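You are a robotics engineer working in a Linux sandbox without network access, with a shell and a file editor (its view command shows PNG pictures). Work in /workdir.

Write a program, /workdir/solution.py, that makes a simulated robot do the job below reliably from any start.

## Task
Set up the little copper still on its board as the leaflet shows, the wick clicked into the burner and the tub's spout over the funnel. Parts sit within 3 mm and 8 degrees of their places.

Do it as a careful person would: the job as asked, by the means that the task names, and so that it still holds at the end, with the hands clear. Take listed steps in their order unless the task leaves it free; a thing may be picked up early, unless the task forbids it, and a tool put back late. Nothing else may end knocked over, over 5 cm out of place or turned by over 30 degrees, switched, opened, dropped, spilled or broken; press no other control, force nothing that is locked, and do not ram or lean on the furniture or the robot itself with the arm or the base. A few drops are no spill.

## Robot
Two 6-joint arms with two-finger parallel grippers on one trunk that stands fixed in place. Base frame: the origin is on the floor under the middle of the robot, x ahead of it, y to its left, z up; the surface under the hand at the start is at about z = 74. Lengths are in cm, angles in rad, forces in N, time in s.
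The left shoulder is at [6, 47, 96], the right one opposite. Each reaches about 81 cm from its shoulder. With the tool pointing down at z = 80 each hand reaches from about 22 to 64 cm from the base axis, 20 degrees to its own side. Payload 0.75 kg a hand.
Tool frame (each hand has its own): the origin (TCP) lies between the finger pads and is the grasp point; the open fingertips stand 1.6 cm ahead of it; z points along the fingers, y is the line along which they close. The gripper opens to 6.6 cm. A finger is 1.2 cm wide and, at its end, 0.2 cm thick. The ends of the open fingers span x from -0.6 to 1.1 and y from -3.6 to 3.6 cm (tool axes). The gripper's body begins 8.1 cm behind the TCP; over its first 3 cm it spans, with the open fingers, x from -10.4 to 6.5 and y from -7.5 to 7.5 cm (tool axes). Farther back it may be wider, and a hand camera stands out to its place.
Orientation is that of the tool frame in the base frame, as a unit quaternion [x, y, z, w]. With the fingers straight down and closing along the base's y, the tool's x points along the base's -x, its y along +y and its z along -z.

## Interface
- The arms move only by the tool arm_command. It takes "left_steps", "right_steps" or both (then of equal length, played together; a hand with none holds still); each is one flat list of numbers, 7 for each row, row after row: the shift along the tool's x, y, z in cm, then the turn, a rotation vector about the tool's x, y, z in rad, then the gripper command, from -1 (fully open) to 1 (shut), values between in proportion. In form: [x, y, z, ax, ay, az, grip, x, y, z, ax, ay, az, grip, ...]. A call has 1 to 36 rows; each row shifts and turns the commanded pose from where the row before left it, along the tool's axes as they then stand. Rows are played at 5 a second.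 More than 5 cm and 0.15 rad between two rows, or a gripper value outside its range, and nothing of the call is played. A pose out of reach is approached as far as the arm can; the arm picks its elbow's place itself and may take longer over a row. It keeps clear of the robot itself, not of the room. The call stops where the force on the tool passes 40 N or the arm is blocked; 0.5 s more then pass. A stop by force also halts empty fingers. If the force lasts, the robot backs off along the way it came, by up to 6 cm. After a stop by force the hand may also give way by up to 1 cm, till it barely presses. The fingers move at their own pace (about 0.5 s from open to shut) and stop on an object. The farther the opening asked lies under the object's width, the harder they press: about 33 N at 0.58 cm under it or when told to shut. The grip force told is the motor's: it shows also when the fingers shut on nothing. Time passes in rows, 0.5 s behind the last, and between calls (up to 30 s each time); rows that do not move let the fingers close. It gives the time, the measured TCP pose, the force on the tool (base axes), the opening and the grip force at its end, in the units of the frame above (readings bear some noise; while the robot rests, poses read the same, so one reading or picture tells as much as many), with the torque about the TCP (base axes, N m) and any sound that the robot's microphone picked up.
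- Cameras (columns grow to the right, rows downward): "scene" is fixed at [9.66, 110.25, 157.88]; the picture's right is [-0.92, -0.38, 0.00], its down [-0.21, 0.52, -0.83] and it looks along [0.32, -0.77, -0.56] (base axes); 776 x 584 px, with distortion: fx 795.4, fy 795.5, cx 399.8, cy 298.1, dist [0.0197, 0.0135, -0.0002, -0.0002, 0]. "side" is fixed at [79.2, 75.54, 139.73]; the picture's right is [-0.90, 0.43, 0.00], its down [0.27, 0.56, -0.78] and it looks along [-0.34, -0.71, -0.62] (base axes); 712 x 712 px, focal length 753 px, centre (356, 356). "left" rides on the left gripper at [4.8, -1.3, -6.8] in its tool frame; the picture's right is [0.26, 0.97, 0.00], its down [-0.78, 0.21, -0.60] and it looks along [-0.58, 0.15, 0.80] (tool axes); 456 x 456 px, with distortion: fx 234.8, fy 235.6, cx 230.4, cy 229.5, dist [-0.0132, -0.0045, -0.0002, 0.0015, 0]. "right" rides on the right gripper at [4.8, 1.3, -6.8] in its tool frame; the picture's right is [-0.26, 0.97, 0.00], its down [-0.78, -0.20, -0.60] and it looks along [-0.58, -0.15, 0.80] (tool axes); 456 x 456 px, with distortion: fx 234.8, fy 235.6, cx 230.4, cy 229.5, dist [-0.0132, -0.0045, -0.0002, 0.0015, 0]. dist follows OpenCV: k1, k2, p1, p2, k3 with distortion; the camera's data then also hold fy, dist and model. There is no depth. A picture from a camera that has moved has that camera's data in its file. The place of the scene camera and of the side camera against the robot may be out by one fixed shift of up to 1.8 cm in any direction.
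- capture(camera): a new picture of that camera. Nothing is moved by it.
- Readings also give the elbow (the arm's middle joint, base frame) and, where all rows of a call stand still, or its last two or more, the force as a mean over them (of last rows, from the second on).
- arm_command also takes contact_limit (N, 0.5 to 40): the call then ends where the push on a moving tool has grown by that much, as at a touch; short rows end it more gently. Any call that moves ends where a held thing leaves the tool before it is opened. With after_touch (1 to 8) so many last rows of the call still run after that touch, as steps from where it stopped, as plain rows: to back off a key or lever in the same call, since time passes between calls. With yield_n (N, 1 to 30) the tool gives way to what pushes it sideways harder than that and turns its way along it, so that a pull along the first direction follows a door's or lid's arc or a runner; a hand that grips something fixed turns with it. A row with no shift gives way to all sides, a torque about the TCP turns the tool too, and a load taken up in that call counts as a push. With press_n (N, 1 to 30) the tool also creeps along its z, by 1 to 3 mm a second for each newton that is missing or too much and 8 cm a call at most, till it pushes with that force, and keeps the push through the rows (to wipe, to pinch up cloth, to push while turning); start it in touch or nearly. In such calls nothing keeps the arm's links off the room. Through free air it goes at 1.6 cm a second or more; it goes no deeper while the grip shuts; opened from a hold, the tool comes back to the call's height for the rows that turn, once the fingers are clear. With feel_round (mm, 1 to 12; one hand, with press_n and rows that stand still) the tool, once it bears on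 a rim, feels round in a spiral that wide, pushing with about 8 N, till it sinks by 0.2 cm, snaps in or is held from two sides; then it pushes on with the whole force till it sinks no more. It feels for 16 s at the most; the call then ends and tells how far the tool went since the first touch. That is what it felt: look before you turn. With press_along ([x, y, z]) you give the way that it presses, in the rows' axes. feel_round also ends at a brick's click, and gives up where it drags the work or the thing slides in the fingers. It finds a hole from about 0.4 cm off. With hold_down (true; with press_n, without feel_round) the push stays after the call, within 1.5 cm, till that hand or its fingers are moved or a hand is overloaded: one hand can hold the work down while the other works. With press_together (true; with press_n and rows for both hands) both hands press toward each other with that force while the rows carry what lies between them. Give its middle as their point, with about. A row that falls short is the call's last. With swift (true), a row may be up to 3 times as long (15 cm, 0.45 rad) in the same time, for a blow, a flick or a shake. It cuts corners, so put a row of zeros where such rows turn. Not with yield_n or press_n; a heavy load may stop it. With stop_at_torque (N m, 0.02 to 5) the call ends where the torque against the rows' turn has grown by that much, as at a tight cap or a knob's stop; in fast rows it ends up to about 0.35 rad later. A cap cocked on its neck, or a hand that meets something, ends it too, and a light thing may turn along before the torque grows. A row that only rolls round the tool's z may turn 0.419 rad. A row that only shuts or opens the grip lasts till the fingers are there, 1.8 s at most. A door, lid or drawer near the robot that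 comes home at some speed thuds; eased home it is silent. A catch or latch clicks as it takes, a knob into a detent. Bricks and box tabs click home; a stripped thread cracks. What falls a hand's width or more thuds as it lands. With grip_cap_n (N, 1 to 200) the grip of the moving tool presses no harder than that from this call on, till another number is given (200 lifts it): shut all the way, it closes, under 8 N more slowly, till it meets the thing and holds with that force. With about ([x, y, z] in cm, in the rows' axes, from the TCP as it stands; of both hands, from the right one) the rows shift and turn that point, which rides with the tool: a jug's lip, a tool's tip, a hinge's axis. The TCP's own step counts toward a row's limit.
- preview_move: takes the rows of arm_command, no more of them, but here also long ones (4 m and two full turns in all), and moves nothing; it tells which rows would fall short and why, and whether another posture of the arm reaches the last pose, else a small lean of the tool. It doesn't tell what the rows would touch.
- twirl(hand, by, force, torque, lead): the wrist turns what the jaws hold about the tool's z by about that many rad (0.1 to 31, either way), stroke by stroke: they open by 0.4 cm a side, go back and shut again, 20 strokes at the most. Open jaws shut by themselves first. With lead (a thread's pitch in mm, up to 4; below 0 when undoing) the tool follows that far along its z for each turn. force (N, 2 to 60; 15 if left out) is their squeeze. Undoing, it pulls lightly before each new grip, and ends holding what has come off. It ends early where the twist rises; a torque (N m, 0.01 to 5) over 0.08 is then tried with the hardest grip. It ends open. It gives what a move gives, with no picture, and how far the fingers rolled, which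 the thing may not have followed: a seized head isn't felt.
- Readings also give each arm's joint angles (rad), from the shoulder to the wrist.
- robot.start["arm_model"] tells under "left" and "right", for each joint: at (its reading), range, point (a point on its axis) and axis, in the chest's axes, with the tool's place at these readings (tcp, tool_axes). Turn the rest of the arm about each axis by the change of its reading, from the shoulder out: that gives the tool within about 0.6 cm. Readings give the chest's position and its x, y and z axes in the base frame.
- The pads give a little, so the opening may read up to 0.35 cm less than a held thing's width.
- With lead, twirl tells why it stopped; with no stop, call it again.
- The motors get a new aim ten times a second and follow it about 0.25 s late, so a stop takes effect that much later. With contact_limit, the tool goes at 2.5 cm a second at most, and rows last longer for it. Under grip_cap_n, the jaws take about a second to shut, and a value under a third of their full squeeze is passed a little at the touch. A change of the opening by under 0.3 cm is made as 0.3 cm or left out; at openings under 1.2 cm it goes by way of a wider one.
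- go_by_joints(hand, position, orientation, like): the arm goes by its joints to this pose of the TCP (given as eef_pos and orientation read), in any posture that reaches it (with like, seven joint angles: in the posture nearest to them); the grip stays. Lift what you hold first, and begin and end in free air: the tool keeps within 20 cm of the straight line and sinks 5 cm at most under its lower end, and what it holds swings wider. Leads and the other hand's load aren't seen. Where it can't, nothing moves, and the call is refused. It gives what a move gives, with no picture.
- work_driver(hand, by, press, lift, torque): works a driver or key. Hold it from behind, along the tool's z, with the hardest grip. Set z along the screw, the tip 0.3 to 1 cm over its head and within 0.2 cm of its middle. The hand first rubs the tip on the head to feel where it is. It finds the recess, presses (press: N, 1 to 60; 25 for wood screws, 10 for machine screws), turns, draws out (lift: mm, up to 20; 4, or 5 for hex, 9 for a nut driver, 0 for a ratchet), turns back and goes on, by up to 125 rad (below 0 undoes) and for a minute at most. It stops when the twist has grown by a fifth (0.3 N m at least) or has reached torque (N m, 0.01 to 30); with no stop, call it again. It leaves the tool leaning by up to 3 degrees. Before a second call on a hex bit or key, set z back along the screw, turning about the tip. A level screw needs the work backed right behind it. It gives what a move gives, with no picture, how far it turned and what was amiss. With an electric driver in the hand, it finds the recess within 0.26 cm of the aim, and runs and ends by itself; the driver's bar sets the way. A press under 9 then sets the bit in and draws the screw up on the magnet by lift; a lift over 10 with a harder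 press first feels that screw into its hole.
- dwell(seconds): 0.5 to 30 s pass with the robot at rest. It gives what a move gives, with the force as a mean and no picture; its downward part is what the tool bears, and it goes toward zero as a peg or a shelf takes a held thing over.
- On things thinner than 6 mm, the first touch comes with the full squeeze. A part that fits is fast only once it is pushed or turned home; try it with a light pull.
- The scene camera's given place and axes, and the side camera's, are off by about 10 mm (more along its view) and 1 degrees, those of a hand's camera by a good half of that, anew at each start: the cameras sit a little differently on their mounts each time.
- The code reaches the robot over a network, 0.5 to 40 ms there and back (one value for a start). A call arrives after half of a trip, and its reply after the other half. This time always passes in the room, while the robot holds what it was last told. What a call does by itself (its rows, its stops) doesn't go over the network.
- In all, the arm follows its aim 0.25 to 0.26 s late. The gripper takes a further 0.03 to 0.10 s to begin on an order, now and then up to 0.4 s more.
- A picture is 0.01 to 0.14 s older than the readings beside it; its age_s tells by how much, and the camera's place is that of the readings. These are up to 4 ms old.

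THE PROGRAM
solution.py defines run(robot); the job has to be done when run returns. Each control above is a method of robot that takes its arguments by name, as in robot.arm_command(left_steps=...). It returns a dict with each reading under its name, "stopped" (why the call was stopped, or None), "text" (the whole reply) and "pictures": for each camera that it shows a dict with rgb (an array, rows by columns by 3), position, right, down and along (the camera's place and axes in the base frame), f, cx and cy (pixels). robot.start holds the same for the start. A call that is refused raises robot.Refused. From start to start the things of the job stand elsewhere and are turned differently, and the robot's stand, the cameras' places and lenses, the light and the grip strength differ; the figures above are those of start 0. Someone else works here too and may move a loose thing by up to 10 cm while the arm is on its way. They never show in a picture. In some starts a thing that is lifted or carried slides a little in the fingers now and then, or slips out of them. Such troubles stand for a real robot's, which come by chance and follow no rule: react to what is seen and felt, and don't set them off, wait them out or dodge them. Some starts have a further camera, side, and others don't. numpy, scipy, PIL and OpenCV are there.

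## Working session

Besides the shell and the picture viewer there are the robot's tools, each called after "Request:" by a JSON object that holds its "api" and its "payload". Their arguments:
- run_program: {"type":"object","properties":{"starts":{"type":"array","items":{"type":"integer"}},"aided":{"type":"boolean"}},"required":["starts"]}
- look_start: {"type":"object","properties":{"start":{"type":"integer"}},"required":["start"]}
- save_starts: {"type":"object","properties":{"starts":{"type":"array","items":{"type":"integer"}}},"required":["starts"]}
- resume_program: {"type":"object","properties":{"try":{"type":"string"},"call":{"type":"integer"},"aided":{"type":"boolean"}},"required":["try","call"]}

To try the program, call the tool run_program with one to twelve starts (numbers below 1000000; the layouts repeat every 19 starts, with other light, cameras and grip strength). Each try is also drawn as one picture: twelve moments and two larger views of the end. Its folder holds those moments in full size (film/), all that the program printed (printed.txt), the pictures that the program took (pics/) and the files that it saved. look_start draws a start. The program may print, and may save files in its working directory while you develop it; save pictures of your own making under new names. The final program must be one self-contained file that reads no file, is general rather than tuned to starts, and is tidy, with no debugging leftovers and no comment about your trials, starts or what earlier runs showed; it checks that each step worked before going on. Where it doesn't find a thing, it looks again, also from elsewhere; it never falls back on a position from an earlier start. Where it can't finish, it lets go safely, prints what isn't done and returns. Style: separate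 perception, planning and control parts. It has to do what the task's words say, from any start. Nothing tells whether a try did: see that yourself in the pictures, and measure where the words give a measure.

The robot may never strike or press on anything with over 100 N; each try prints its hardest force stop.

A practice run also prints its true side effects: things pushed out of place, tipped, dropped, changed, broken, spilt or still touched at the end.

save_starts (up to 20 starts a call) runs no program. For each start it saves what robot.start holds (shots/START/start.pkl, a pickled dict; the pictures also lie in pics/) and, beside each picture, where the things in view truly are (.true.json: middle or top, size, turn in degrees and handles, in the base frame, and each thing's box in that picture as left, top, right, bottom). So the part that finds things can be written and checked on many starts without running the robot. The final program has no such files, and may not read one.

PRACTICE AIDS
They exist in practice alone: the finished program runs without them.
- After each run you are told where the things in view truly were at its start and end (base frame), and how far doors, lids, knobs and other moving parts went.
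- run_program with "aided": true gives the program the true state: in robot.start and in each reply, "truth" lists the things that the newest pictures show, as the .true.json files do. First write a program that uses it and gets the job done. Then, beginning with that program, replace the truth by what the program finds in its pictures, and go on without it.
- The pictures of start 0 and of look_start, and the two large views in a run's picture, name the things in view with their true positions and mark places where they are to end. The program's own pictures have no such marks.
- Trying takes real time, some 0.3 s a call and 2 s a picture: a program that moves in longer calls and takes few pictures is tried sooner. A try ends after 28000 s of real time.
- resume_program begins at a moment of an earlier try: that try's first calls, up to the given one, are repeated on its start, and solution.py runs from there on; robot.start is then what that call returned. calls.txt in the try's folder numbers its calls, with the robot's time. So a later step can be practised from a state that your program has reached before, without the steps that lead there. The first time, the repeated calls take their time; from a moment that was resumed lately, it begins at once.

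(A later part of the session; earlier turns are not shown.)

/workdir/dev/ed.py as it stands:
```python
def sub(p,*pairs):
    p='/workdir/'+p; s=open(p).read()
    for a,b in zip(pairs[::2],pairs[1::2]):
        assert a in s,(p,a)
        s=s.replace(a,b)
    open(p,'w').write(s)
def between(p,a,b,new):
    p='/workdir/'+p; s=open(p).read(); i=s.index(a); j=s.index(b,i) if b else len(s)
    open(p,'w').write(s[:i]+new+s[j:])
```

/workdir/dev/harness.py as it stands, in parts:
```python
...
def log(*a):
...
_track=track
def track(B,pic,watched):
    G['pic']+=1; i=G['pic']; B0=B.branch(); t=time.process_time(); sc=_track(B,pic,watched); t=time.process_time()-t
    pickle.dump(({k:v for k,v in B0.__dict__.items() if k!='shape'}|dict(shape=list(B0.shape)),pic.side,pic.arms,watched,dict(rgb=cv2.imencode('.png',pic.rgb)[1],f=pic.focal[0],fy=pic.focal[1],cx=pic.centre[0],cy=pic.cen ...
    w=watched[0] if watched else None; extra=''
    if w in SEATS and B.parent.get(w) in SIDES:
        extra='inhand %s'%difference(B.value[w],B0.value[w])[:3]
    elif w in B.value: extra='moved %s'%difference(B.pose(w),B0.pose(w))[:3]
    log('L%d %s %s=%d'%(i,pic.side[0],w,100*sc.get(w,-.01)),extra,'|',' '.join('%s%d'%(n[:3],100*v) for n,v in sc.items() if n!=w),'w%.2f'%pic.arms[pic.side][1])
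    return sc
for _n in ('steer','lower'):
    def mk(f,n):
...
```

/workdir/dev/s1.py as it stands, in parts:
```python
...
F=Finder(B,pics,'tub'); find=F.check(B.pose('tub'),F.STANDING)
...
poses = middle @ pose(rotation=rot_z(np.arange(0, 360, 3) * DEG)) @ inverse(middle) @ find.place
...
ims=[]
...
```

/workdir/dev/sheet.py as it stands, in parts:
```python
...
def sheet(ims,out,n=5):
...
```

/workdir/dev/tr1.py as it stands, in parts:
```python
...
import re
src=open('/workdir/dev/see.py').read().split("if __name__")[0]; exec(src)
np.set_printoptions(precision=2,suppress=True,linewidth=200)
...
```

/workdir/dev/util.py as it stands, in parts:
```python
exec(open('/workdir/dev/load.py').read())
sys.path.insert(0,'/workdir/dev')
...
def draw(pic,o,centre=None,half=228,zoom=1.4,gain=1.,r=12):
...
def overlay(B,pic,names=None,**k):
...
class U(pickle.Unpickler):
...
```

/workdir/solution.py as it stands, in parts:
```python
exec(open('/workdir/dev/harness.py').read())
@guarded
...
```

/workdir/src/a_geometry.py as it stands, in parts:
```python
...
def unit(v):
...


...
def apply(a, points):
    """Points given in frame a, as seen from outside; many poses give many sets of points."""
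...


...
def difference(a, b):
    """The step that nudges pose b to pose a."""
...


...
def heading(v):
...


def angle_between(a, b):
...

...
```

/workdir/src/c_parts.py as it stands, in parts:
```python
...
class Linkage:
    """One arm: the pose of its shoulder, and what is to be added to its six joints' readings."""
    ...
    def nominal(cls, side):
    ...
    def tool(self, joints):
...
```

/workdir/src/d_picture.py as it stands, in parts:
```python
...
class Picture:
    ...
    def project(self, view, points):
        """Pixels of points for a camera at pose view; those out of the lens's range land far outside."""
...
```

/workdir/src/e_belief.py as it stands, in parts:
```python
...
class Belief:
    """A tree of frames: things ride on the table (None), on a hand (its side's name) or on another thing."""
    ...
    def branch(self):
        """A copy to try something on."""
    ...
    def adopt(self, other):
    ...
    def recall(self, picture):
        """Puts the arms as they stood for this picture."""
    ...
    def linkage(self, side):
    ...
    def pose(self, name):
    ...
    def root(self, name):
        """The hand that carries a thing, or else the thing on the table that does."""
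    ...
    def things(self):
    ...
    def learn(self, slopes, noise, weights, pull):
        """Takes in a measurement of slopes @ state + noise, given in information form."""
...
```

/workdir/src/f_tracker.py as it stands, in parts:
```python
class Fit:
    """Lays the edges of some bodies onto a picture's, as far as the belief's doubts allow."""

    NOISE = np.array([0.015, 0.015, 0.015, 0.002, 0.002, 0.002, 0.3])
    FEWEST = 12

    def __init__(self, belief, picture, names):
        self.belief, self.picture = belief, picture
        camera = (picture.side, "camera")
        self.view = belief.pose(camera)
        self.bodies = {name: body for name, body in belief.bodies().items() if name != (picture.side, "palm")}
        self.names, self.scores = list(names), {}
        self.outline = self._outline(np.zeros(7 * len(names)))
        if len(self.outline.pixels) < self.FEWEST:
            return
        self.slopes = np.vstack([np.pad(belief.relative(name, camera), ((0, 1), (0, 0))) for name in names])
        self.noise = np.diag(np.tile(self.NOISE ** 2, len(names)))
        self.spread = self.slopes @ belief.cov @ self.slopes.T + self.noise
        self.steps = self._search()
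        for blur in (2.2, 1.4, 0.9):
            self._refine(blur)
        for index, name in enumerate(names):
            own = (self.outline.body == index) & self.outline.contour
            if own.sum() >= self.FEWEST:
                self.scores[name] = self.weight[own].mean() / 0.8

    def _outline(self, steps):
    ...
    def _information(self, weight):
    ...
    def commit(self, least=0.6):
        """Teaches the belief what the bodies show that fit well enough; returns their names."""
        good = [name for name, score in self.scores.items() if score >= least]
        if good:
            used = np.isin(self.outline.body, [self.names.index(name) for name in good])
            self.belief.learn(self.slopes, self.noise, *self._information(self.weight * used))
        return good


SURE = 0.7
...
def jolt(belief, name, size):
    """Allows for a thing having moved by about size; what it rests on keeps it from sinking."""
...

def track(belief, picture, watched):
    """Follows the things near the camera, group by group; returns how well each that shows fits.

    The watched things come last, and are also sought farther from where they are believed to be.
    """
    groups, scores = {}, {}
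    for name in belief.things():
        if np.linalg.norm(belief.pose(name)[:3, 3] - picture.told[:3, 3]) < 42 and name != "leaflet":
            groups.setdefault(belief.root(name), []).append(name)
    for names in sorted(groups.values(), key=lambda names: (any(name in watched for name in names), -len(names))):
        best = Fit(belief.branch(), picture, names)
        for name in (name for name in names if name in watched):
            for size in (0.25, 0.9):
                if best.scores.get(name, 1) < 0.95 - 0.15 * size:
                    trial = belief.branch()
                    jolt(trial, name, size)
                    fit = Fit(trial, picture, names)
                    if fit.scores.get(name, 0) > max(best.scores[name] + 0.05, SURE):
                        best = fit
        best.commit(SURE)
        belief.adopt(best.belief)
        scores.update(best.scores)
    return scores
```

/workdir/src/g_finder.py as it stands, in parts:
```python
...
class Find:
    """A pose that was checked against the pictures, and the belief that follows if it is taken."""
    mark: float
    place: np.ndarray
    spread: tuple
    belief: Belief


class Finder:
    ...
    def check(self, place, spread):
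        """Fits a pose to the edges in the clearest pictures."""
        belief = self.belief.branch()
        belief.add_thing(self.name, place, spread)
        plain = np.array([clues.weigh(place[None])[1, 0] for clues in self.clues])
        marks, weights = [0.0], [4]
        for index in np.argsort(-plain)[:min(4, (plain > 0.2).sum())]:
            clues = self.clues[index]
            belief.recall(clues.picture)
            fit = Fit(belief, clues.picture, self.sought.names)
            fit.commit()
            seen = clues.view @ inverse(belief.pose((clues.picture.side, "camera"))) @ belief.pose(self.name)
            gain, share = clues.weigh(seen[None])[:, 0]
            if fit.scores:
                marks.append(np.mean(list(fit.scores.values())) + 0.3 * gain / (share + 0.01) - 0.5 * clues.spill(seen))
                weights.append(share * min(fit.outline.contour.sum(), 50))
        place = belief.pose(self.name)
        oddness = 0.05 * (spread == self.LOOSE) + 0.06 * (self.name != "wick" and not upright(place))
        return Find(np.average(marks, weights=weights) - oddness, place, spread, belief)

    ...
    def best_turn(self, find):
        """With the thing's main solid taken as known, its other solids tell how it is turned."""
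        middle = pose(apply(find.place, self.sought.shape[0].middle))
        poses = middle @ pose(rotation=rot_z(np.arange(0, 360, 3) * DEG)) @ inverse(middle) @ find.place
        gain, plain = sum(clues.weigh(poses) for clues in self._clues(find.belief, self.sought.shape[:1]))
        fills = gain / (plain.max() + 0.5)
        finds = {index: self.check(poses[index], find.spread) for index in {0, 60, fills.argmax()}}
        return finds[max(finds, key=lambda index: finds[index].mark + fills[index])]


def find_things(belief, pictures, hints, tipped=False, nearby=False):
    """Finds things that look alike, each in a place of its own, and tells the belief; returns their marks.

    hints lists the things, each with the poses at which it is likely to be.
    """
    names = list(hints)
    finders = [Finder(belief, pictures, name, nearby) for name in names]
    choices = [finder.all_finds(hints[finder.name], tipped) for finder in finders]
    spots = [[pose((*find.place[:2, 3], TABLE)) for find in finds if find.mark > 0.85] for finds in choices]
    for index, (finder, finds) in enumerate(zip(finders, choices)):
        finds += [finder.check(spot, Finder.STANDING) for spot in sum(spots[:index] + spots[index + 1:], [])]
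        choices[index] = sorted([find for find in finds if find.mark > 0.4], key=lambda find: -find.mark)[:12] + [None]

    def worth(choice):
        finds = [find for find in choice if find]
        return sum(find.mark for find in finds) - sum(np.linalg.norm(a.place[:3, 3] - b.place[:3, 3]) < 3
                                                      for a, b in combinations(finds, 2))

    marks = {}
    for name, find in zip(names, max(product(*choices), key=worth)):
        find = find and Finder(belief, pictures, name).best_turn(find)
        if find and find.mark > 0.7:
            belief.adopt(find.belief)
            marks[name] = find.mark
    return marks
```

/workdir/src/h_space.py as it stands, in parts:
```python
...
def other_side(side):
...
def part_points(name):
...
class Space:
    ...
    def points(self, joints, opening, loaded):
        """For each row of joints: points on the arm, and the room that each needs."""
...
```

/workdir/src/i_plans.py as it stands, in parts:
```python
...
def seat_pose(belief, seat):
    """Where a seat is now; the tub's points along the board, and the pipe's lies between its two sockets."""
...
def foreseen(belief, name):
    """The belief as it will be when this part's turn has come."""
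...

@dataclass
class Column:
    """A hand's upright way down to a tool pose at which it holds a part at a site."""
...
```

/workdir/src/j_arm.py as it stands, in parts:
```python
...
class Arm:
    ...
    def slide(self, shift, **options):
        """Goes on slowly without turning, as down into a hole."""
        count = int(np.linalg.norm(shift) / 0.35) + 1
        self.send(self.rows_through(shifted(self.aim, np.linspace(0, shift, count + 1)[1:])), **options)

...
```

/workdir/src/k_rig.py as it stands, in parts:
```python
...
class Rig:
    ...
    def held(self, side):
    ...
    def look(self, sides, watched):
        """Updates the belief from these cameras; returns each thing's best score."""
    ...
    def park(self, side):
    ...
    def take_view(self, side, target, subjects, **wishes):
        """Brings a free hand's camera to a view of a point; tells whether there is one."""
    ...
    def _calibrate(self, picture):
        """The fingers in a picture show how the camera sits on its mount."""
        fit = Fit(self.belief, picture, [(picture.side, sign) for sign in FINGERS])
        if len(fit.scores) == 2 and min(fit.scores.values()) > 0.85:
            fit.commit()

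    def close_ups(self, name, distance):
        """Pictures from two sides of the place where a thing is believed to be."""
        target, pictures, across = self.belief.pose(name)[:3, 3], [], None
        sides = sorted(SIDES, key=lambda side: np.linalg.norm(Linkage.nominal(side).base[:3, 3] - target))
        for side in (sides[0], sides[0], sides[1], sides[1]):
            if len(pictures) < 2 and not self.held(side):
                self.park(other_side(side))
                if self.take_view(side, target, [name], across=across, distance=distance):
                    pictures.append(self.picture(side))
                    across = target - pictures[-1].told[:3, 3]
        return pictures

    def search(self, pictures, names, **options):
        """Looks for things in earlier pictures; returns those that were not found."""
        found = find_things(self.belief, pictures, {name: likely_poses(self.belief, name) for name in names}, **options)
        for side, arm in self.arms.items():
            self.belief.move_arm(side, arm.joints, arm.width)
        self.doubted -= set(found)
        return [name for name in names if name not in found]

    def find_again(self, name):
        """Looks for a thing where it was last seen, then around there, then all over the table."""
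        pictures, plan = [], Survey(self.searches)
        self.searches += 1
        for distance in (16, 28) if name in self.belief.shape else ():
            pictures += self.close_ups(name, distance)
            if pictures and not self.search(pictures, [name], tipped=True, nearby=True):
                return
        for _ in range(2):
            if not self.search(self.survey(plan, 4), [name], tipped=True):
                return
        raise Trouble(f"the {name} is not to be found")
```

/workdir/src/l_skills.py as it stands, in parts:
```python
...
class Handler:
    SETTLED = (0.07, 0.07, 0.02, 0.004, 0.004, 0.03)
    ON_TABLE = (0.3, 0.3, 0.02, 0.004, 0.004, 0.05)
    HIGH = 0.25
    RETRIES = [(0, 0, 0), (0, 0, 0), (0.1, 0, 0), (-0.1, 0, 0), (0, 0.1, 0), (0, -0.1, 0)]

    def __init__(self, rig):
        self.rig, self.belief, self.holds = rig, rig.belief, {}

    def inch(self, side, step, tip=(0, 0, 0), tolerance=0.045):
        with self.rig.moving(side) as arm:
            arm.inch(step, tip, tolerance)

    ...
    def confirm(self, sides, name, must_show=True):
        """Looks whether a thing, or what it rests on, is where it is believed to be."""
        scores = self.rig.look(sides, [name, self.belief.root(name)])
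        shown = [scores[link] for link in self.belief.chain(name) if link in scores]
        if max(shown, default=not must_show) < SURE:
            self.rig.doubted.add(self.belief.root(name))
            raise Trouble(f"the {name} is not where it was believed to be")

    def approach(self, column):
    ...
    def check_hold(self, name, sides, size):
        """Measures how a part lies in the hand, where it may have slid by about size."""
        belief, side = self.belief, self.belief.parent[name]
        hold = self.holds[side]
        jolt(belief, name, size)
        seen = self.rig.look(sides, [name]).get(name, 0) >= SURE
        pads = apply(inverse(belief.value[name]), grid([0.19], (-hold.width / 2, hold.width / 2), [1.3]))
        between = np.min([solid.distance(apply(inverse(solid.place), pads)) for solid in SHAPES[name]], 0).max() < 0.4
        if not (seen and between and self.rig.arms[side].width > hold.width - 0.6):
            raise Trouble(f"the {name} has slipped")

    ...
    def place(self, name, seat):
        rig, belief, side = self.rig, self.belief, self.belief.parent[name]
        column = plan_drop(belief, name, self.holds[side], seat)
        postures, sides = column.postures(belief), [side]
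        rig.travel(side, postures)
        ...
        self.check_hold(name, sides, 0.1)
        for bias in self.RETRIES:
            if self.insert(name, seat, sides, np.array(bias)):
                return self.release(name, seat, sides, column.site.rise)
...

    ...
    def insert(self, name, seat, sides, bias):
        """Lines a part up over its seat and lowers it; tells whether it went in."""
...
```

View /workdir/v/a.png

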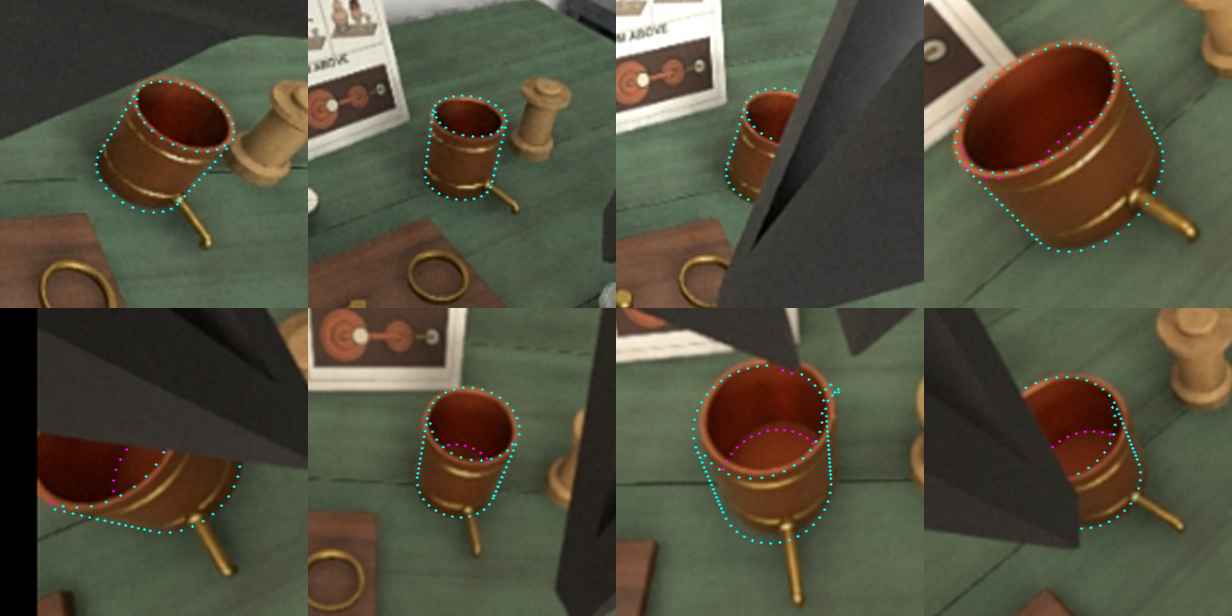

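```bash
cd /workdir && cp -r src /tmp/src_bak2 && python - <<'E'
import sys; sys.path.insert(0,'/workdir/dev')
from ed import *
sub('src/f_tracker.py','''    """Lays the edges of some bodies onto a picture's, as far as the belief's doubts allow."""
''','''    """Lays the edges of some bodies onto a picture's, as far as the belief's doubts allow.

    scores tells how well each body that shows fits, with the tub's spout as an entry of its own,
    and counts tells on how many points that rests.
    """
''','''        self.names, self.scores = list(names), {}
''','''        self.names, self.scores, self.counts = list(names), {}, {}
''','''        for index, name in enumerate(names):
            own = (self.outline.body == index) & self.outline.contour
            if own.sum() >= self.FEWEST:
                self.scores[name] = self.weight[own].mean() / 0.8
''','''        points = {name: (self.outline.body == index) & self.outline.contour for index, name in enumerate(names)}
        if "tub" in points:
            points["spout"] = points["tub"] & (self.outline.solid > 0)
        for name, own in points.items():
            if own.sum() >= (8 if name == "spout" else self.FEWEST):
                self.scores[name], self.counts[name] = self.weight[own].mean() / 0.8, own.sum()
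''','''        """Teaches the belief what the bodies show that fit well enough; returns their names."""
        good = [name for name, score in self.scores.items() if score >= least]
        if good:
            used = np.isin(self.outline.body, [self.names.index(name) for name in good])
            self.belief.learn(self.slopes, self.noise, *self._information(self.weight * used))
        return good
''','''        """Teaches the belief what the bodies show that fit well enough."""
        good = [index for index, name in enumerate(self.names) if self.scores.get(name, 0) >= least]
        if good:
            self.belief.learn(self.slopes, self.noise, *self._information(self.weight * np.isin(self.outline.body, good)))
''')
between('src/f_tracker.py','def track(',None,'''def fit_in_turn(belief, pictures, names):
    """Teaches the belief what each of the pictures shows of a group of things."""
    fits = []
    for picture in pictures:
        fits.append(Fit(belief, picture, names))
        fits[-1].commit(SURE)
    return fits


def agreement(fits, name):
    """A thing's mean score over the pictures that show it; 1 if none does."""
    shown = [(fit.scores[name], min(fit.counts[name], 80)) for fit in fits if name in fit.scores]
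    return np.average(np.array(shown)[:, 0], weights=np.array(shown)[:, 1]) if shown else 1.0


def track(belief, pictures, watched):
    """Follows the things near the cameras, group by group; returns the best score of each that shows.

    The watched things come last, and are also sought farther from where they are believed to be.
    """
    groups, scores = {}, {}
    for name in belief.things():
        if name != "leaflet" and any(np.linalg.norm(belief.pose(name)[:3, 3] - picture.told[:3, 3]) < 42 for picture in pictures):
            groups.setdefault(belief.root(name), []).append(name)
    for names in sorted(groups.values(), key=lambda names: (any(name in watched for name in names), -len(names))):
        best = fit_in_turn(belief.branch(), pictures, names)
        for name, size in product([name for name in names if name in watched], (0.25, 0.9)):
            score = agreement(best, name)
            if score < 0.92 - 0.15 * size:
                trial = belief.branch()
                jolt(trial, name, size)
                fits = fit_in_turn(trial, [fit.picture for fit in sorted(best, key=lambda fit: -fit.counts.get(name, 0))], names)
                if max(score + 0.07, SURE) < agreement(fits, name) and any(name in fit.scores for fit in fits):
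                    best = fits
        belief.adopt(best[0].belief)
        for fit in best:
            scores.update({name: max(score, scores.get(name, 0)) for name, score in fit.scores.items()})
    return scores
''')
sub('src/k_rig.py','''        scores = {}
        for picture in [self.picture(side) for side in sides]:
            for name, score in track(self.belief, picture, watched).items():
                scores[name] = max(score, scores.get(name, 0))
''','''        scores = track(self.belief, [self.picture(side) for side in sides], watched)
''')
sub('src/g_finder.py','''    spread: tuple
    belief: Belief
''','''    spread: tuple
    belief: Belief
    spout_seen: bool
''','''        marks, weights = [0.0], [4]
''','''        marks, weights, spout_seen = [0.0], [4], False
''','''            fit.commit()
            seen =''','''            fit.commit()
            spout_seen |= fit.scores.get("spout", 0) > 0.8
            seen =''','place, spread, belief)','place, spread, belief, spout_seen)',
'''        finds = {index: self.check(poses[index], find.spread) for index in {0, 60, fills.argmax()}}
        return finds[max(finds, key=lambda index: finds[index].mark + fills[index])]
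''','''        peaks = fills - np.median([np.roll(fills, shift) for shift in range(-7, 8)], axis=0)
        finds = {index: self.check(poses[index], find.spread) for index in {0, 60, fills.argmax(), peaks.argmax()}}
        return finds[max(finds, key=lambda index: finds[index].mark + fills[index] + 0.3 * finds[index].spout_seen)]
''','''    hints lists the things, each with the poses at which it is likely to be.
''','''    hints lists the things, each with the poses at which it is likely to be. The tub counts only with its spout.
''','''            marks[name] = find.mark
''','''            if name != "tub" or find.spout_seen:
                marks[name] = find.mark
''')
sub('src/l_skills.py','''        seen = self.rig.look(sides, [name]).get(name, 0) >= SURE
''','''        scores = self.rig.look(sides, [name])
        seen = scores.get(name, 0) >= SURE and (name != "tub" or scores.get("spout", 1) > 0.45)
''')
between('dev/harness.py','def track(B,pic,watched):',"for _n in ('steer'",'''def track(B,pics,watched):
    G['pic']+=1; i=G['pic']; B0=B.branch(); sc=_track(B,pics,watched)
    pickle.dump(({k:v for k,v in B0.__dict__.items() if k!='shape'}|dict(shape=list(B0.shape)),[(pic.side,pic.arms,dict(rgb=cv2.imencode('.png',pic.rgb)[1],f=pic.focal[0],fy=pic.focal[1],cx=pic.centre[0],cy=pic.centre[1],dist=pic.dist,position=pic.told[:3,3],right=pic.told[:3,0],down=pic.told[:3,1],along=pic.told[:3,2])) for pic in pics],watched,B.value,B.parent,G['truth']),open('looks/%03d.pkl'%i,'wb')) if not G.get('light') else None
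    w=watched[0] if watched else None; extra=''
    if w in SEATS and B.parent.get(w) in SIDES:
        extra='inhand %s'%difference(B.value[w],B0.value[w])[:3]
    elif w in B.value: extra='moved %s'%difference(B.pose(w),B0.pose(w))[:3]
    log('L%d %s %s=%d'%(i,''.join(p.side[0] for p in pics),w,100*sc.get(w,-.01)),extra,'|',' '.join('%s%d'%(n[:3],100*v) for n,v in sc.items() if n!=w),'w%.2f'%pics[-1].arms[pics[-1].side][1])
    return sc
''')
open('/workdir/dev/see.py','w').write('''# python dev/see.py RUN i j k ... [half=..] [n=..] [raw=1|2]: overlays of looks (belief after the look)
exec(open('/workdir/dev/util.py').read())
def load_look(run,i):
    d=U(open(f'/workdir/runs/{run}/looks/{i:03d}.pkl','rb')).load()
    if len(d)==8: d=(d[0],[(d[1],d[2],d[4])],d[3],*d[5:])
    D,P,w,val,par,T=d
    B0=Belief(); B0.__dict__=D; B0.shape={n:SHAPES[n] if n in SHAPES else FINGERS[n[1]] for n in D['shape']}; pics=[]
    for side,arms,d in P:
        d['rgb']=cv2.imdecode(d['rgb'],1); p=Picture(side,d); p.arms=arms; pics.append(p)
    B=B0.branch(); B.value,B.parent=val,par
    return B0,B,pics,w,T
if __name__=='__main__':
    o=dict(half=100,n=3,raw=0); o.update({a.split('=')[0]:int(a.split('=')[1]) for a in sys.argv[2:] if '=' in a}); ims=[]
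    for raw in ((0,),(1,),(0,1))[o['raw']]:
      for i in [int(a) for a in sys.argv[2:] if '=' not in a]:
        B0,B,pics,w,T=load_look(sys.argv[1],i)
        for p in pics:
            c=None if o['half']>=228 else p.project(B.pose((p.side,'camera')),apply(B.pose(w[0]),part_points(w[0]).mean(0)))
            z=1290/o['n']/2/o['half']
            im=draw(p,None,c,o['half'],z,1.3) if raw else overlay(B,p,centre=c,half=o['half'],zoom=z,gain=1.3,r=10)
            cv2.putText(im,f'{i} {p.side}',(5,18),0,.55,(255,255,255),1); ims.append(im)
    sheet(ims,'/workdir/v/a.png',o['n'])
''')
E
cat > dev/tr2.py <<'E'
# replay pairs of old looks with the new tracker: python dev/tr2.py RUN first last
exec(open('/workdir/dev/see.py').read().split("if __name__")[0])
np.set_printoptions(precision=2,suppress=True,linewidth=200)
run=sys.argv[1]; B=None
for i in range(int(sys.argv[2]),int(sys.argv[3]),2):
    B0,_,p,w,T=load_look(run,i); p=p+load_look(run,i+1)[2]; n=w[0]
    if B is None: B=B0
    else: B.recall(p[1]); jolt(B,n,.02)
    before=B.value[n]; sc=track(B,p,w)
    print(i,difference(B.value[n],before)[:3],{k[:3]:int(100*v) for k,v in sc.items() if k in (n,'spout','board')},'tilt %.1f'%(angle_between(B.pose(n)[:3,2],UP)/DEG),'err',(B.pose(n)[:3,3]-B.pose('board')[:3,3])-(T[n][:3,3]-T['board'][:3,3]))
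E
python dev/tr2.py 031_start7 188 205; python dev/tr2.py 031_start17 200 213;python dev/tr2.py 031_start12 351 362; python dev/tr2.py 031_start2 279 285;  python dev/tr2.py 031_start2 70 78; cat >> dev/s1.py <<'E'
f=F.best_turn(find); print(heading(f.place[:3,0])/DEG,f.mark,f.spout_seen,find.spout_seen)
E
python dev/s1.py | tail -1
```

```text
188 [-0.01 -0.   -0.  ] {'boa': 95, 'spo': 95, 'fla': 97} tilt 0.8 err [ 0.12 -0.04  0.06]
190 [ 0.   -0.01  0.01] {'boa': 94, 'spo': 92, 'fla': 95} tilt 0.7 err [ 0.12 -0.02  0.1 ]
192 [0.01 0.   0.  ] {'boa': 94, 'spo': 96, 'fla': 94} tilt 0.2 err [ 0.14 -0.02  0.08]
194 [ 0.01  0.01 -0.  ] {'boa': 94, 'fla': 88} tilt 0.3 err [0.09 0.01 0.07]
196 [-0.   -0.01 -0.  ] {'boa': 95, 'fla': 90} tilt 0.2 err [ 0.14 -0.06  0.06]
198 [ 0.31 -0.06 -0.11] {'boa': 95, 'fla': 94} tilt 9.1 err [-0.19 -0.31  0.41]
200 [-0.02 -0.    0.  ] {'boa': 95, 'fla': 86} tilt 9.3 err [-0.17 -0.3   0.39]
202 [-0.01 -0.    0.01] {'boa': 96, 'fla': 88} tilt 9.3 err [-0.15 -0.32  0.44]
204 [ 0.02  0.02 -0.02] {'boa': 95, 'fla': 91} tilt 9.1 err [-0.14 -0.26  0.43]
200 [ 0. -0.  0.] {'boa': 92, 'spo': 92, 'fla': 89} tilt 0.7 err [-0.    0.09  0.12]
202 [ 0.   -0.01 -0.01] {'boa': 94, 'spo': 89, 'fla': 92} tilt 0.7 err [-0.02  0.05  0.17]
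204 [ 0.01 -0.   -0.  ] {'boa': 93, 'spo': 92, 'fla': 87} tilt 0.8 err [ 0.07 -0.01  0.09]
206 [0.   0.01 0.01] {'boa': 94, 'spo': 93, 'fla': 91} tilt 1.2 err [-0.    0.01  0.08]
208 [-0. -0. -0.] {'boa': 93, 'spo': 91, 'fla': 86} tilt 1.5 err [ 0.   -0.03  0.18]
210 [-0.01 -0.03 -0.02] {'boa': 93, 'spo': 90, 'fla': 93} tilt 0.4 err [0.1  0.06 0.01]
212 [ 0.06 -0.02 -0.04] {'boa': 93, 'spo': 93, 'fla': 84} tilt 1.3 err [0.15 0.17 0.18]
351 [-0.07 -0.01  0.11] {'coi': 90} tilt 0.3 err [-0.22  0.14 -0.01]
353 [ 0.03  0.02 -0.01] {'boa': 92, 'tub': 91, 'spo': 88} tilt 0.3 err [ 0.01 -0.06  0.01]
355 [0.   0.02 0.01] {'boa': 92, 'spo': 92, 'coi': 87} tilt 0.5 err [0.2  0.35 0.16]
357 [ 0.   -0.04  0.12] {'boa': 93, 'spo': 91, 'coi': 88} tilt 0.3 err [ 0.11  0.13 -1.7 ]
359 [ 0.01 -0.01  0.09] {'boa': 92, 'spo': 88, 'coi': 86} tilt 0.2 err [ 0.12 -0.1  -0.75]
361 [0.02 0.01 0.05] {'boa': 96, 'spo': 91, 'coi': 89} tilt 0.7 err [ 0.11 -0.22  0.18]
279 [ 0.   -0.01 -0.01] {'boa': 98, 'tub': 97, 'spo': 54} tilt 0.1 err [ 0.06 -0.17 -0.01]
281 [0. 0. 0.] {'boa': 96, 'tub': 97, 'spo': 28} tilt 0.1 err [ 0.03 -0.19 -0.02]
283 [0.   0.   0.01] {'boa': 95, 'tub': 96, 'spo': 53} tilt 0.2 err [ 0.02 -0.19 -0.03]
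70 [-0.   -0.01 -0.02] {'boa': 92, 'wic': 82} tilt 0.6 err [-0.   -0.16  0.08]
72 [ 0.01 -0.01 -0.03] {'boa': 92, 'wic': 81} tilt 3.5 err [-0.01  0.3  -1.37]
74 [-0.02  0.01  0.05] {'boa': 92, 'wic': 89} tilt 3.8 err [-0.13 -0.63 -0.19]
76 [ 0.   -0.   -0.01] {'boa': 91, 'wic': 89} tilt 3.7 err [-0.13 -0.35  0.04]
-168.9748031448528 1.096041943176074 True False
```

```bash
cd /workdir && python - <<'E'
import sys; sys.path.insert(0,'/workdir/dev')
from ed import *
sub('src/f_tracker.py','''            score = agreement(best, name)
            if score < 0.92 - 0.15 * size:''','''            to_beat = max(agreement(best, name) + (0.15 if name == "flask" else 0.08) + 0.05 * size, SURE)
            if to_beat < 0.96:''','''                if max(score + 0.07, SURE) < agreement(fits, name) and any(name in fit.scores for fit in fits):''','''                if agreement(fits, name) > to_beat and any(name in fit.scores for fit in fits):''')
sub('src/l_skills.py','scores.get("spout", 1) > 0.45','scores.get("spout", 1) > 0.6')
E
python dev/tr2.py 031_start7 194 205;  grep -A12 -B3 "L366" runs/031_start7/log.txt | cut -c1-160; python dev/see.py 031_start7 364 366 367 half=228 n=3
```

```text
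194 [ 0.01  0.   -0.  ] {'boa': 94, 'fla': 89} tilt 0.3 err [0.09 0.01 0.07]
196 [-0.   -0.01 -0.  ] {'boa': 95, 'fla': 90} tilt 0.3 err [ 0.14 -0.06  0.06]
198 [ 0.31 -0.05 -0.11] {'boa': 94, 'fla': 94} tilt 9.1 err [-0.19 -0.31  0.4 ]
200 [-0.02 -0.    0.  ] {'boa': 95, 'fla': 87} tilt 9.3 err [-0.17 -0.29  0.38]
202 [-0.01 -0.    0.01] {'boa': 96, 'fla': 88} tilt 9.3 err [-0.15 -0.32  0.44]
204 [ 0.03  0.02 -0.02] {'boa': 95, 'fla': 91} tilt 9.2 err [-0.14 -0.26  0.43]
 763.8 c785   L364 l pipe=96 moved [-0. -0.  0.] | boa94 boi87 tub95 tri86 pil92 coi99 hel96 hol95 w3.39
 765.4 c787   L365 l pipe=95 moved [-0. -0.  0.] | boa96 boi91 tub97 tri87 pil89 hel96 hol95 w3.39
 766.5 c788   opening 0.00 -> 1.29
 769.1 c790   L366 l pipe=95 inhand [ 1.28 -0.14  0.77] | boa91 boi93 tub98 tri89 pil94 fla97 fun100 hol44 w1.23
 769.1 c790   TROUBLE in pick the pipe has slipped
 769.1 c790  STATE 790 ['pipe']
 769.1 c791  L367 l pipe=95 inhand [ 0.01 -0.   -0.  ] | boa95 boi92 tub97 tri86 pil95 bur82 fla97 fun99 hol48 w1.23
 769.1 c791  lower_by_touch pipe
 771.5 c792   park right
 781.6 c797  opening 2.43 -> 2.42
 782.6 c798  find_again holder
 782.6 c798   park right
 782.6 c798   take_view left [32.59  3.99 74.03] ['holder']
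 785.2 c800   park right
 785.2 c800   take_view left [32.59  3.99 74.03] ['holder']
 790.3 c802   found ['holder'] 2 {'holder': (1.06, [32.2, 3.7, 74.0], 0, -94)} 2.3s
```

View /workdir/v/a.png

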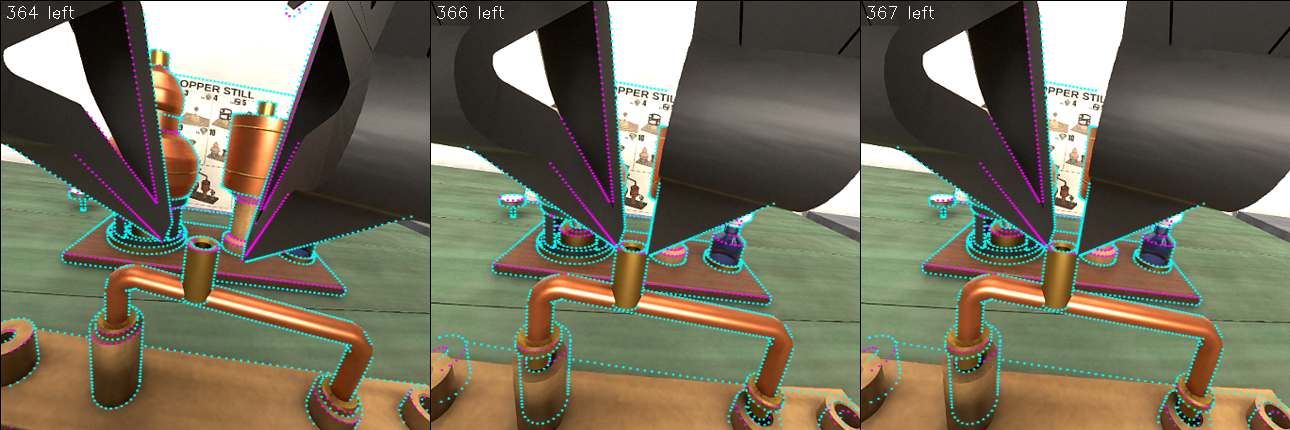

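```bash
cd /workdir && awk '/pick pipe/,0' runs/031_start7/log.txt | grep -v "steer\|park\|take_view\|STATE" | cut -c1-150 | head -42; python - <<'E'
exec(open('/workdir/dev/see.py').read().split("if __name__")[0])
np.set_printoptions(precision=2,suppress=True,linewidth=200)
for i in (365,366,368):
    B0,B,p,w,T=load_look('031_start7',i); print(i,T['pipe'][:3,3],T['holder'][:3,3],heading(T['pipe'][:3,0])/DEG,heading(T['holder'][:3,0])/DEG,B.pose('pipe')[:3,3],B.pose('pipe')[:3,2],B.pose('left')[:3,3])
S=pickle.load(open('/workdir/runs/031_start7/sends.pkl','rb'))
for s in S:
    t=Linkage.nominal(s[0]).tool(s[2])[:3,3]
    if s[0]=='left' and np.linalg.norm(t[:2]-(32,3))<4 and t[2]<90: print(t,s[3])
E
```

```text
 755.8 c777  pick pipe col(left [32.11  3.48 84.29] lean36 b-17 rise9.5)
 760.0 c779   L361 l pipe=96 moved [-0.  0.  0.] | boa95 boi97 tub97 tri86 pil95 coi91 hel89 fla97 fun95 hol97 w3.39
 761.5 c781   L362 l pipe=96 moved [-0.  0.  0.] | boa96 boi98 tub97 tri86 pil93 coi98 hel89 bur93 fla94 hol92 w3.39
 762.6 c783   L363 l pipe=97 moved [-0. -0.  0.] | boa96 boi90 tub98 tri86 pil91 coi99 hel96 hol95 w3.39
 763.8 c785   L364 l pipe=96 moved [-0. -0.  0.] | boa94 boi87 tub95 tri86 pil92 coi99 hel96 hol95 w3.39
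 765.4 c787   L365 l pipe=95 moved [-0. -0.  0.] | boa96 boi91 tub97 tri87 pil89 hel96 hol95 w3.39
 766.5 c788   opening 0.00 -> 1.29
 769.1 c790   L366 l pipe=95 inhand [ 1.28 -0.14  0.77] | boa91 boi93 tub98 tri89 pil94 fla97 fun100 hol44 w1.23
 769.1 c790   TROUBLE in pick the pipe has slipped
 769.1 c791  L367 l pipe=95 inhand [ 0.01 -0.   -0.  ] | boa95 boi92 tub97 tri86 pil95 bur82 fla97 fun99 hol48 w1.23
 769.1 c791  lower_by_touch pipe
 781.6 c797  opening 2.43 -> 2.42
 782.6 c798  find_again holder
 790.3 c802   found ['holder'] 2 {'holder': (1.06, [32.2, 3.7, 74.0], 0, -94)} 2.3s
 790.3 c802  find_again pipe
 799.9 c806   found ['pipe'] 2 {'pipe': (0.97, [34.7, 1.0, 74.0], 7, -64)} 36.2s
 799.9 c806  pick pipe col(left [34.33  2.84 83.55] lean28 b-24 rise11.1)
 832.2 c809   L368 l pipe=92 moved [0.02 0.06 0.05] | boa95 boi97 tub93 tri82 pil93 coi97 fla97 fun95 w3.39
 833.9 c811   L369 l pipe=96 moved [-0.21  0.14  0.49] | boa96 boi96 tub99 tri83 pil94 coi92 hol95 w3.39
 835.4 c813   L370 l pipe=95 moved [-0.03  0.02  0.03] | boa95 boi94 tub95 tri83 pil92 coi99 hol91 the95 w3.39
 836.7 c815   L371 l pipe=94 moved [-0.01  0.    0.01] | boa92 boi96 tub98 tri88 pil95 coi99 hel89 hol87 the97 w3.39
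 838.1 c817   L372 l pipe=94 moved [-0. -0.  0.] | boa96 boi96 tub98 tri86 pil94 coi96 hel93 hol88 the97 w3.39
 839.3 c818   opening 0.00 -> 1.29
 841.8 c820   L373 l pipe=94 inhand [-0.14 -0.    0.04] | boa93 boi97 tub97 tri81 pil97 bur89 hol89 the96 w1.29
 843.6 c821  place pipe seat(coil )
 849.1 c825   L374 r coil=89 moved [ 0.04 -0.01  0.  ] | pip94 boa85 boi91 tub93 tri76 hel80 w6.61
 849.1 c825   L375 l coil=96 moved [ 0.01 -0.   -0.  ] | pip95 boa97 tub95 hel95 w1.29
 849.1 c827   L376 r pipe=95 inhand [-0.07  0.01  0.03] | boa86 boi92 tub94 tri77 coi87 hel81 w6.61
 849.1 c827   L377 l pipe=94 inhand [ 0.04 -0.   -0.01] | boa97 tub94 coi96 hel95 w1.29
 849.1 c827   insert pipe seat(coil ) ['right', 'left'] [0 0 0]
 851.3 c830    L378 r pipe=94 inhand [-0.   -0.   -0.01] | boa88 boi93 tub93 tri75 coi89 hel79 w6.61
 851.3 c830    L379 l pipe=94 inhand [ 0.01 -0.   -0.  ] | boa97 tub94 coi96 hel91 w1.29
 852.6 c833    L380 r pipe=94 inhand [-0.01 -0.01  0.01] | boa87 boi94 tub93 tri76 coi88 hel81 w6.61
 852.6 c833    L381 l pipe=93 inhand [ 0.02  0.01 -0.01] | boa95 tub94 coi94 hel92 w1.29
 857.4 c839    L382 r pipe=94 inhand [ 0. -0. -0.] | boa88 boi93 tub93 tri74 coi86 hel81 w6.61
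 857.4 c839    L383 l pipe=94 inhand [ 0.  0. -0.] | boa97 tub95 coi95 hel90 w1.29
 859.8 c843    L384 r pipe=93 inhand [-0.    0.   -0.01] | boa85 boi93 tub92 tri77 coi89 hel79 w6.61
 859.8 c843    L385 l pipe=95 inhand [0.01 0.   0.01] | boa97 tub94 coi92 hel92 w1.29
 861.4 c846    L386 r pipe=93 inhand [-0.02 -0.03  0.01] | boa89 boi93 tub93 tri78 coi84 hel80 w6.61
 861.4 c846    L387 l pipe=96 inhand [ 0.03  0.04 -0.01] | boa97 tub93 coi92 hel92 w1.29
 861.4 c846    lower h0.69 lack [ 0.01  0.02 -0.19] tilt [ 0.1 -0.   0.4] doubt 0.19  F [ 5. -4.  4.]
 863.0 c849    L388 r pipe=89 inhand [-0.   -0.01 -0.01] | boa87 boi94 tub91 tri74 coi81 hel80 w6.61
365 [32.   0.7 75. ] [32.4  3.7 74. ] -98.0 -98.0 [32.2   0.96 75.  ] [-0.  0.  1.] [31.97  3.45 84.25]
366 [31.8  0.6 76. ] [31.8  3.6 74. ] -91.0 -94.0 [31.6   0.94 76.18] [ 0.1  -0.01  1.  ] [32.03  3.38 86.79]
368 [34.8  0.7 73.9] [32.   3.4 74. ] -66.0 -94.0 [34.71  1.09 74.08] [ 0.12 -0.05  0.99] [34.28  2.99 94.98]
[31.96  3.56 86.76] [ 0.5 -1.7  3.2]
[32.    3.48 85.61] [ 1.6 -1.4  3.1]
[31.96  3.43 84.4 ] [ 1.  -1.2  3.3]
[31.95  3.44 84.35] [-0.7  2.9  4.6]
[32.    3.37 86.92] [ 0.4  1.4 -6.6]
[33.69  2.88 88.17] [ 0.3 -1.7  2.4]
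[33.84  2.89 85.31] [-1.6 -1.1  6.2]
[33.82  2.93 84.91] [-0.4 -1.3  3.2]
[33.86  2.87 86.45] [-0.7 -0.4 -4.9]
[34.07  3.11 86.64] [ 1.3 -0.1  3.1]
[34.11  3.07 85.32] [ 1.  -1.2  3.3]
[34.11  3.06 84.3 ] [ 0.7 -1.6  3.3]
[34.1   3.05 84.26] [-0.1  0.5  5.8]
[34.19  3.07 86.72] [-0.1 -0.2 -6.7]
```

```bash
cd /workdir && cat > dev/tr3.py <<'E'
exec(open('/workdir/dev/see.py').read().split("if __name__")[0])
np.set_printoptions(precision=2,suppress=True,linewidth=200)
run='031_start7'; B=None; ims=[]
for i in (194,196,198):
    B0,_,p,w,T=load_look(run,i); p=p+load_look(run,i+1)[2]; n=w[0]
    if B is None: B=B0
    else: B.recall(p[1]); jolt(B,n,.02)
    if i==198:
        b=B.branch(); fit_in_turn(b,p,['board']); 
        for size in (0,.25):
            c=b.branch(); jolt(c,n,size); f=fit_in_turn(c,p[::-1],[n]); print([(x.scores,x.counts) for x in f])
            ims.append(overlay(c,p[1],centre=p[1].project(c.pose(('right','camera')),apply(c.pose(n),(0,0,3))),half=85,zoom=2.5,gain=1.3,r=10))
        ims.append(draw(p[1],None,p[1].project(c.pose(('right','camera')),apply(c.pose(n),(0,0,3))),85,2.5,1.3))
    track(B,p,w)
sheet(ims,'/workdir/v/a.png',3)
E
python dev/tr3.py
```

```text
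[({'flask': np.float64(0.6547093616306334)}, {'flask': np.int64(140)}), ({'flask': np.float64(0.8572887362272178)}, {'flask': np.int64(25)})]
[({'flask': np.float64(0.8939605569490644)}, {'flask': np.int64(144)}), ({'flask': np.float64(0.9524408954811353)}, {'flask': np.int64(31)})]
```

View /workdir/v/a.png

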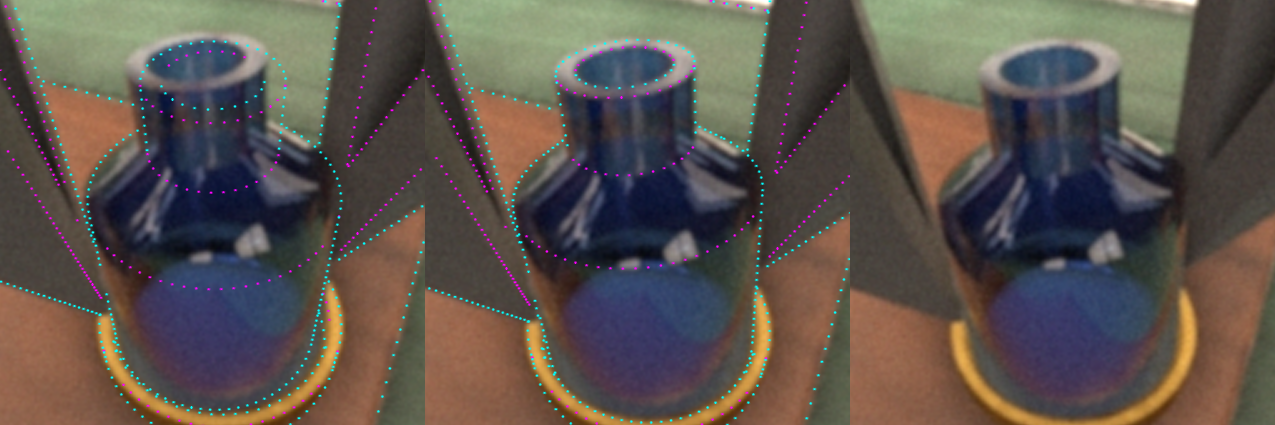

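```bash
cd /workdir && python - <<'E'
import sys; sys.path.insert(0,'/workdir/dev')
from ed import *
sub('src/f_tracker.py','(0.15 if name == "flask" else 0.08) + 0.05 * size','0.07 + 0.05 * size')
E
cat > dev/dr.py <<'E'
# drift of parts while lowering, in (inward, tangential)
import re,sys,numpy as np
np.set_printoptions(precision=2,suppress=True,linewidth=200)
rows=[]
for run in sys.argv[1:]:
    cur=None
    for line in open(f'/workdir/runs/{run}/log.txt'):
        m=re.search(r"insert (\w+) seat\((\w+) .*'(\w+)'\]",line)
        if m: cur=dict(n=m[1],side=m[3],steer=[],lower=[],t=float(line[:6])) if m[2]!='None' else None
        if not cur: continue
        m=re.search(r'(steer|lower) h(\S+) lack \[(.*?)\]',line)
        if m: cur[m[1]].append(np.array(m[3].split(),float))
        m=re.search(r'settle \w+ \[(.*?)\]',line)
        if m:
            y={'burner':1,'wick':1,'trivet':1,'boiler':1,'sieve':1,'helmet':1}.get(cur['n'],0)*12
            u=np.array([6-49,(47 if cur['side']=='left' else -47)-y]); u=u/np.linalg.norm(u); R=np.array([u,[-u[1],u[0]]]); R[1]*=1 if cur['side']=='left' else -1
            e=np.array(m[1].split(),float)
            rows.append((cur['n'],len(cur['steer']),len(cur['lower']),R@cur['steer'][-1][:2],R@cur['lower'][0][:2],R@cur['lower'][-1][:2],R@e[:2],cur['lower'][0][2],cur['lower'][-1][2])); cur=None
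for n in dict.fromkeys(r[0] for r in rows):
    s=[r for r in rows if r[0]==n]; print('%-12s'%n,[r[1] for r in s],[r[2] for r in s],*[np.mean([r[k] for r in s],0).round(2) for k in range(3,9)])
print('mean',*[np.mean([r[k] for r in rows],0).round(3) for k in range(3,9)]); print('std ',*[np.std([r[k] for r in rows],0).round(3) for k in range(3,9)])
E
python dev/dr.py 031_start{2,7,12,17}
```

```text
thermometer  [3, 3, 4, 3, 4] [2, 2, 2, 2, 2] [-0.01 -0.01] [-0.04 -0.01] [-0.02 -0.01] [ 0.01 -0.01] 0.06 -0.17
burner       [3, 4, 7, 7] [1, 1, 1, 1] [ 0.   -0.03] [-0.01 -0.06] [-0.01 -0.06] [ 0.03 -0.08] -0.25 -0.25
wick         [4, 7, 6, 3] [2, 1, 1, 2] [ 0.01 -0.03] [-0.07  0.  ] [-0.07  0.  ] [0.02 0.01] -0.22 0.02
trivet       [4, 4, 3, 3] [1, 1, 1, 1] [-0.01  0.01] [ 0.03 -0.04] [ 0.03 -0.04] [ 0.03 -0.04] -0.2 -0.2
boiler       [4, 3, 3, 6] [1, 1, 1, 1] [-0.01 -0.02] [ 0.05 -0.06] [ 0.05 -0.06] [ 0.02 -0.05] -0.22 -0.22
sieve        [3, 3, 4, 5] [2, 2, 3, 3] [-0.04 -0.02] [ 0.01 -0.04] [ 0.03 -0.05] [ 0.03 -0.05] -0.11 -0.3
helmet       [3, 5, 3, 5] [2, 2, 2, 3] [-0.01 -0.02] [ 0.02 -0.06] [ 0.04 -0.06] [ 0.03 -0.04] -0.15 -0.26
flask        [3, 7, 6, 4, 7, 7] [1, 1, 1, 2, 1, 1] [0.09 0.02] [ 0.04 -0.02] [ 0.02 -0.03] [-0.01 -0.07] -0.29 -0.22
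funnel       [7, 3, 3, 7] [2, 2, 2, 4] [0.02 0.08] [0.07 0.03] [ 0.04 -0.06] [ 0.03 -0.03] -0.2 -0.13
pillar       [3, 5, 7, 3] [2, 2, 3, 2] [ 0.08 -0.04] [ 0.   -0.01] [0.03 0.  ] [ 0.04 -0.01] 0.1 -0.2
tub          [4, 7, 6, 7] [1, 1, 2, 1] [0.01 0.03] [ 0.03 -0.06] [ 0.01 -0.06] [-0.01 -0.07] -0.26 -0.18
coil         [3, 7, 4, 3] [6, 6, 5, 7] [ 0.01 -0.  ] [ 0.03 -0.03] [ 0.01 -0.03] [ 0.03 -0.05] -0.15 -0.15
pipe         [3, 4, 3, 7] [2, 2, 2, 2] [-0.04 -0.01] [-0.04 -0.04] [-0.   -0.03] [ 0.01 -0.01] 0.06 -0.18
mean [ 0.01 -0.  ] [ 0.01 -0.03] [ 0.01 -0.04] [ 0.02 -0.04] -0.142 -0.189
std  [0.1  0.07] [0.07 0.07] [0.06 0.07] [0.1  0.05] 0.2 0.104
```

```bash
cd /workdir && python - <<'E'
import sys; sys.path.insert(0,'/workdir/dev')
from ed import *
sub('src/i_plans.py','''@dataclass
class Column:''','''def pull_to_plan(belief, name):
    """A small shift from a part's seat toward its place on the board, so that the seats' play does not add up."""
    offset = (seat_pose(foreseen(belief, name), SEATS[name]) - seat_pose(belief, SEATS[name]))[:3, 3] * (1, 1, 0)
    return unit(offset) * min(0.5 * np.linalg.norm(offset), 0.05)


@dataclass
class Column:''')
sub('src/j_arm.py','''        """Goes on slowly without turning, as down into a hole."""
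''','''        """Goes on slowly without turning, as down into a hole. The first joint loses its lead, or it would creep on."""
        waist = self.linkage.sign * np.cross(UP, self.tool[:3, 3] - self.linkage.base[:3, 3])
        shift = shift - 0.5 * self.way[0] * self.BAND[0] * waist
        self.way[0] = 0
''')
sub('src/l_skills.py','''        for bias in self.RETRIES:
            if self.insert(name, seat, sides, np.array(bias)):''','''        pull = pull_to_plan(belief, name) if seat is SEATS[name] else np.zeros(3)
        for bias in (pull, *np.array(self.RETRIES)):
            if self.insert(name, seat, sides, bias):''','RETRIES = [(0, 0, 0), (0, 0, 0), (0.1','RETRIES = [(0, 0, 0), (0.1',
'''        if max(shown, default=not must_show) < SURE:
            self.rig.doubted.add(self.belief.root(name))
            raise''','''        if max(shown, default=not must_show) < SURE:
            self.rig.doubted.add(self.belief.root(name))
        if {name, self.belief.root(name)} & self.rig.doubted:
            raise''')
between('src/k_rig.py','    def close_ups(','    def search(','''    def vantages(self, name, distance):
        """Brings a camera to one side of a thing, then to another; yields the hand whose camera is there."""
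        target, across, count = self.belief.pose(name)[:3, 3], None, 0
        sides = sorted(SIDES, key=lambda side: np.linalg.norm(Linkage.nominal(side).base[:3, 3] - target))
        for side in (sides[0], sides[0], sides[1], sides[1]):
            if count < 2 and not self.held(side):
                self.park(other_side(side))
                if self.take_view(side, target, [name], across=across, distance=distance):
                    across, count = target - self.belief.pose((side, "camera"))[:3, 3], count + 1
                    yield side

    def still_there(self, name):
        """Whether a closer look shows a thing about where it is believed to be."""
        return any(self.look([side], [name]).get(name, 0) > 0.6 for side in self.vantages(name, 20))

''')
sub('src/k_rig.py','pictures += self.close_ups(name, distance)','pictures += [self.picture(side) for side in self.vantages(name, distance)]')
E
grep -n "def confirm" -A9 src/l_skills.py
```

```text
32:    def confirm(self, sides, name, must_show=True):
33-        """Looks whether a thing, or what it rests on, is where it is believed to be."""
34-        scores = self.rig.look(sides, [name, self.belief.root(name)])
35-        shown = [scores[link] for link in self.belief.chain(name) if link in scores]
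36-        if max(shown, default=not must_show) < SURE:
37-            self.rig.doubted.add(self.belief.root(name))
38-        if {name, self.belief.root(name)} & self.rig.doubted:
39-            raise Trouble(f"the {name} is not where it was believed to be")
40-
41-    def approach(self, column):
```

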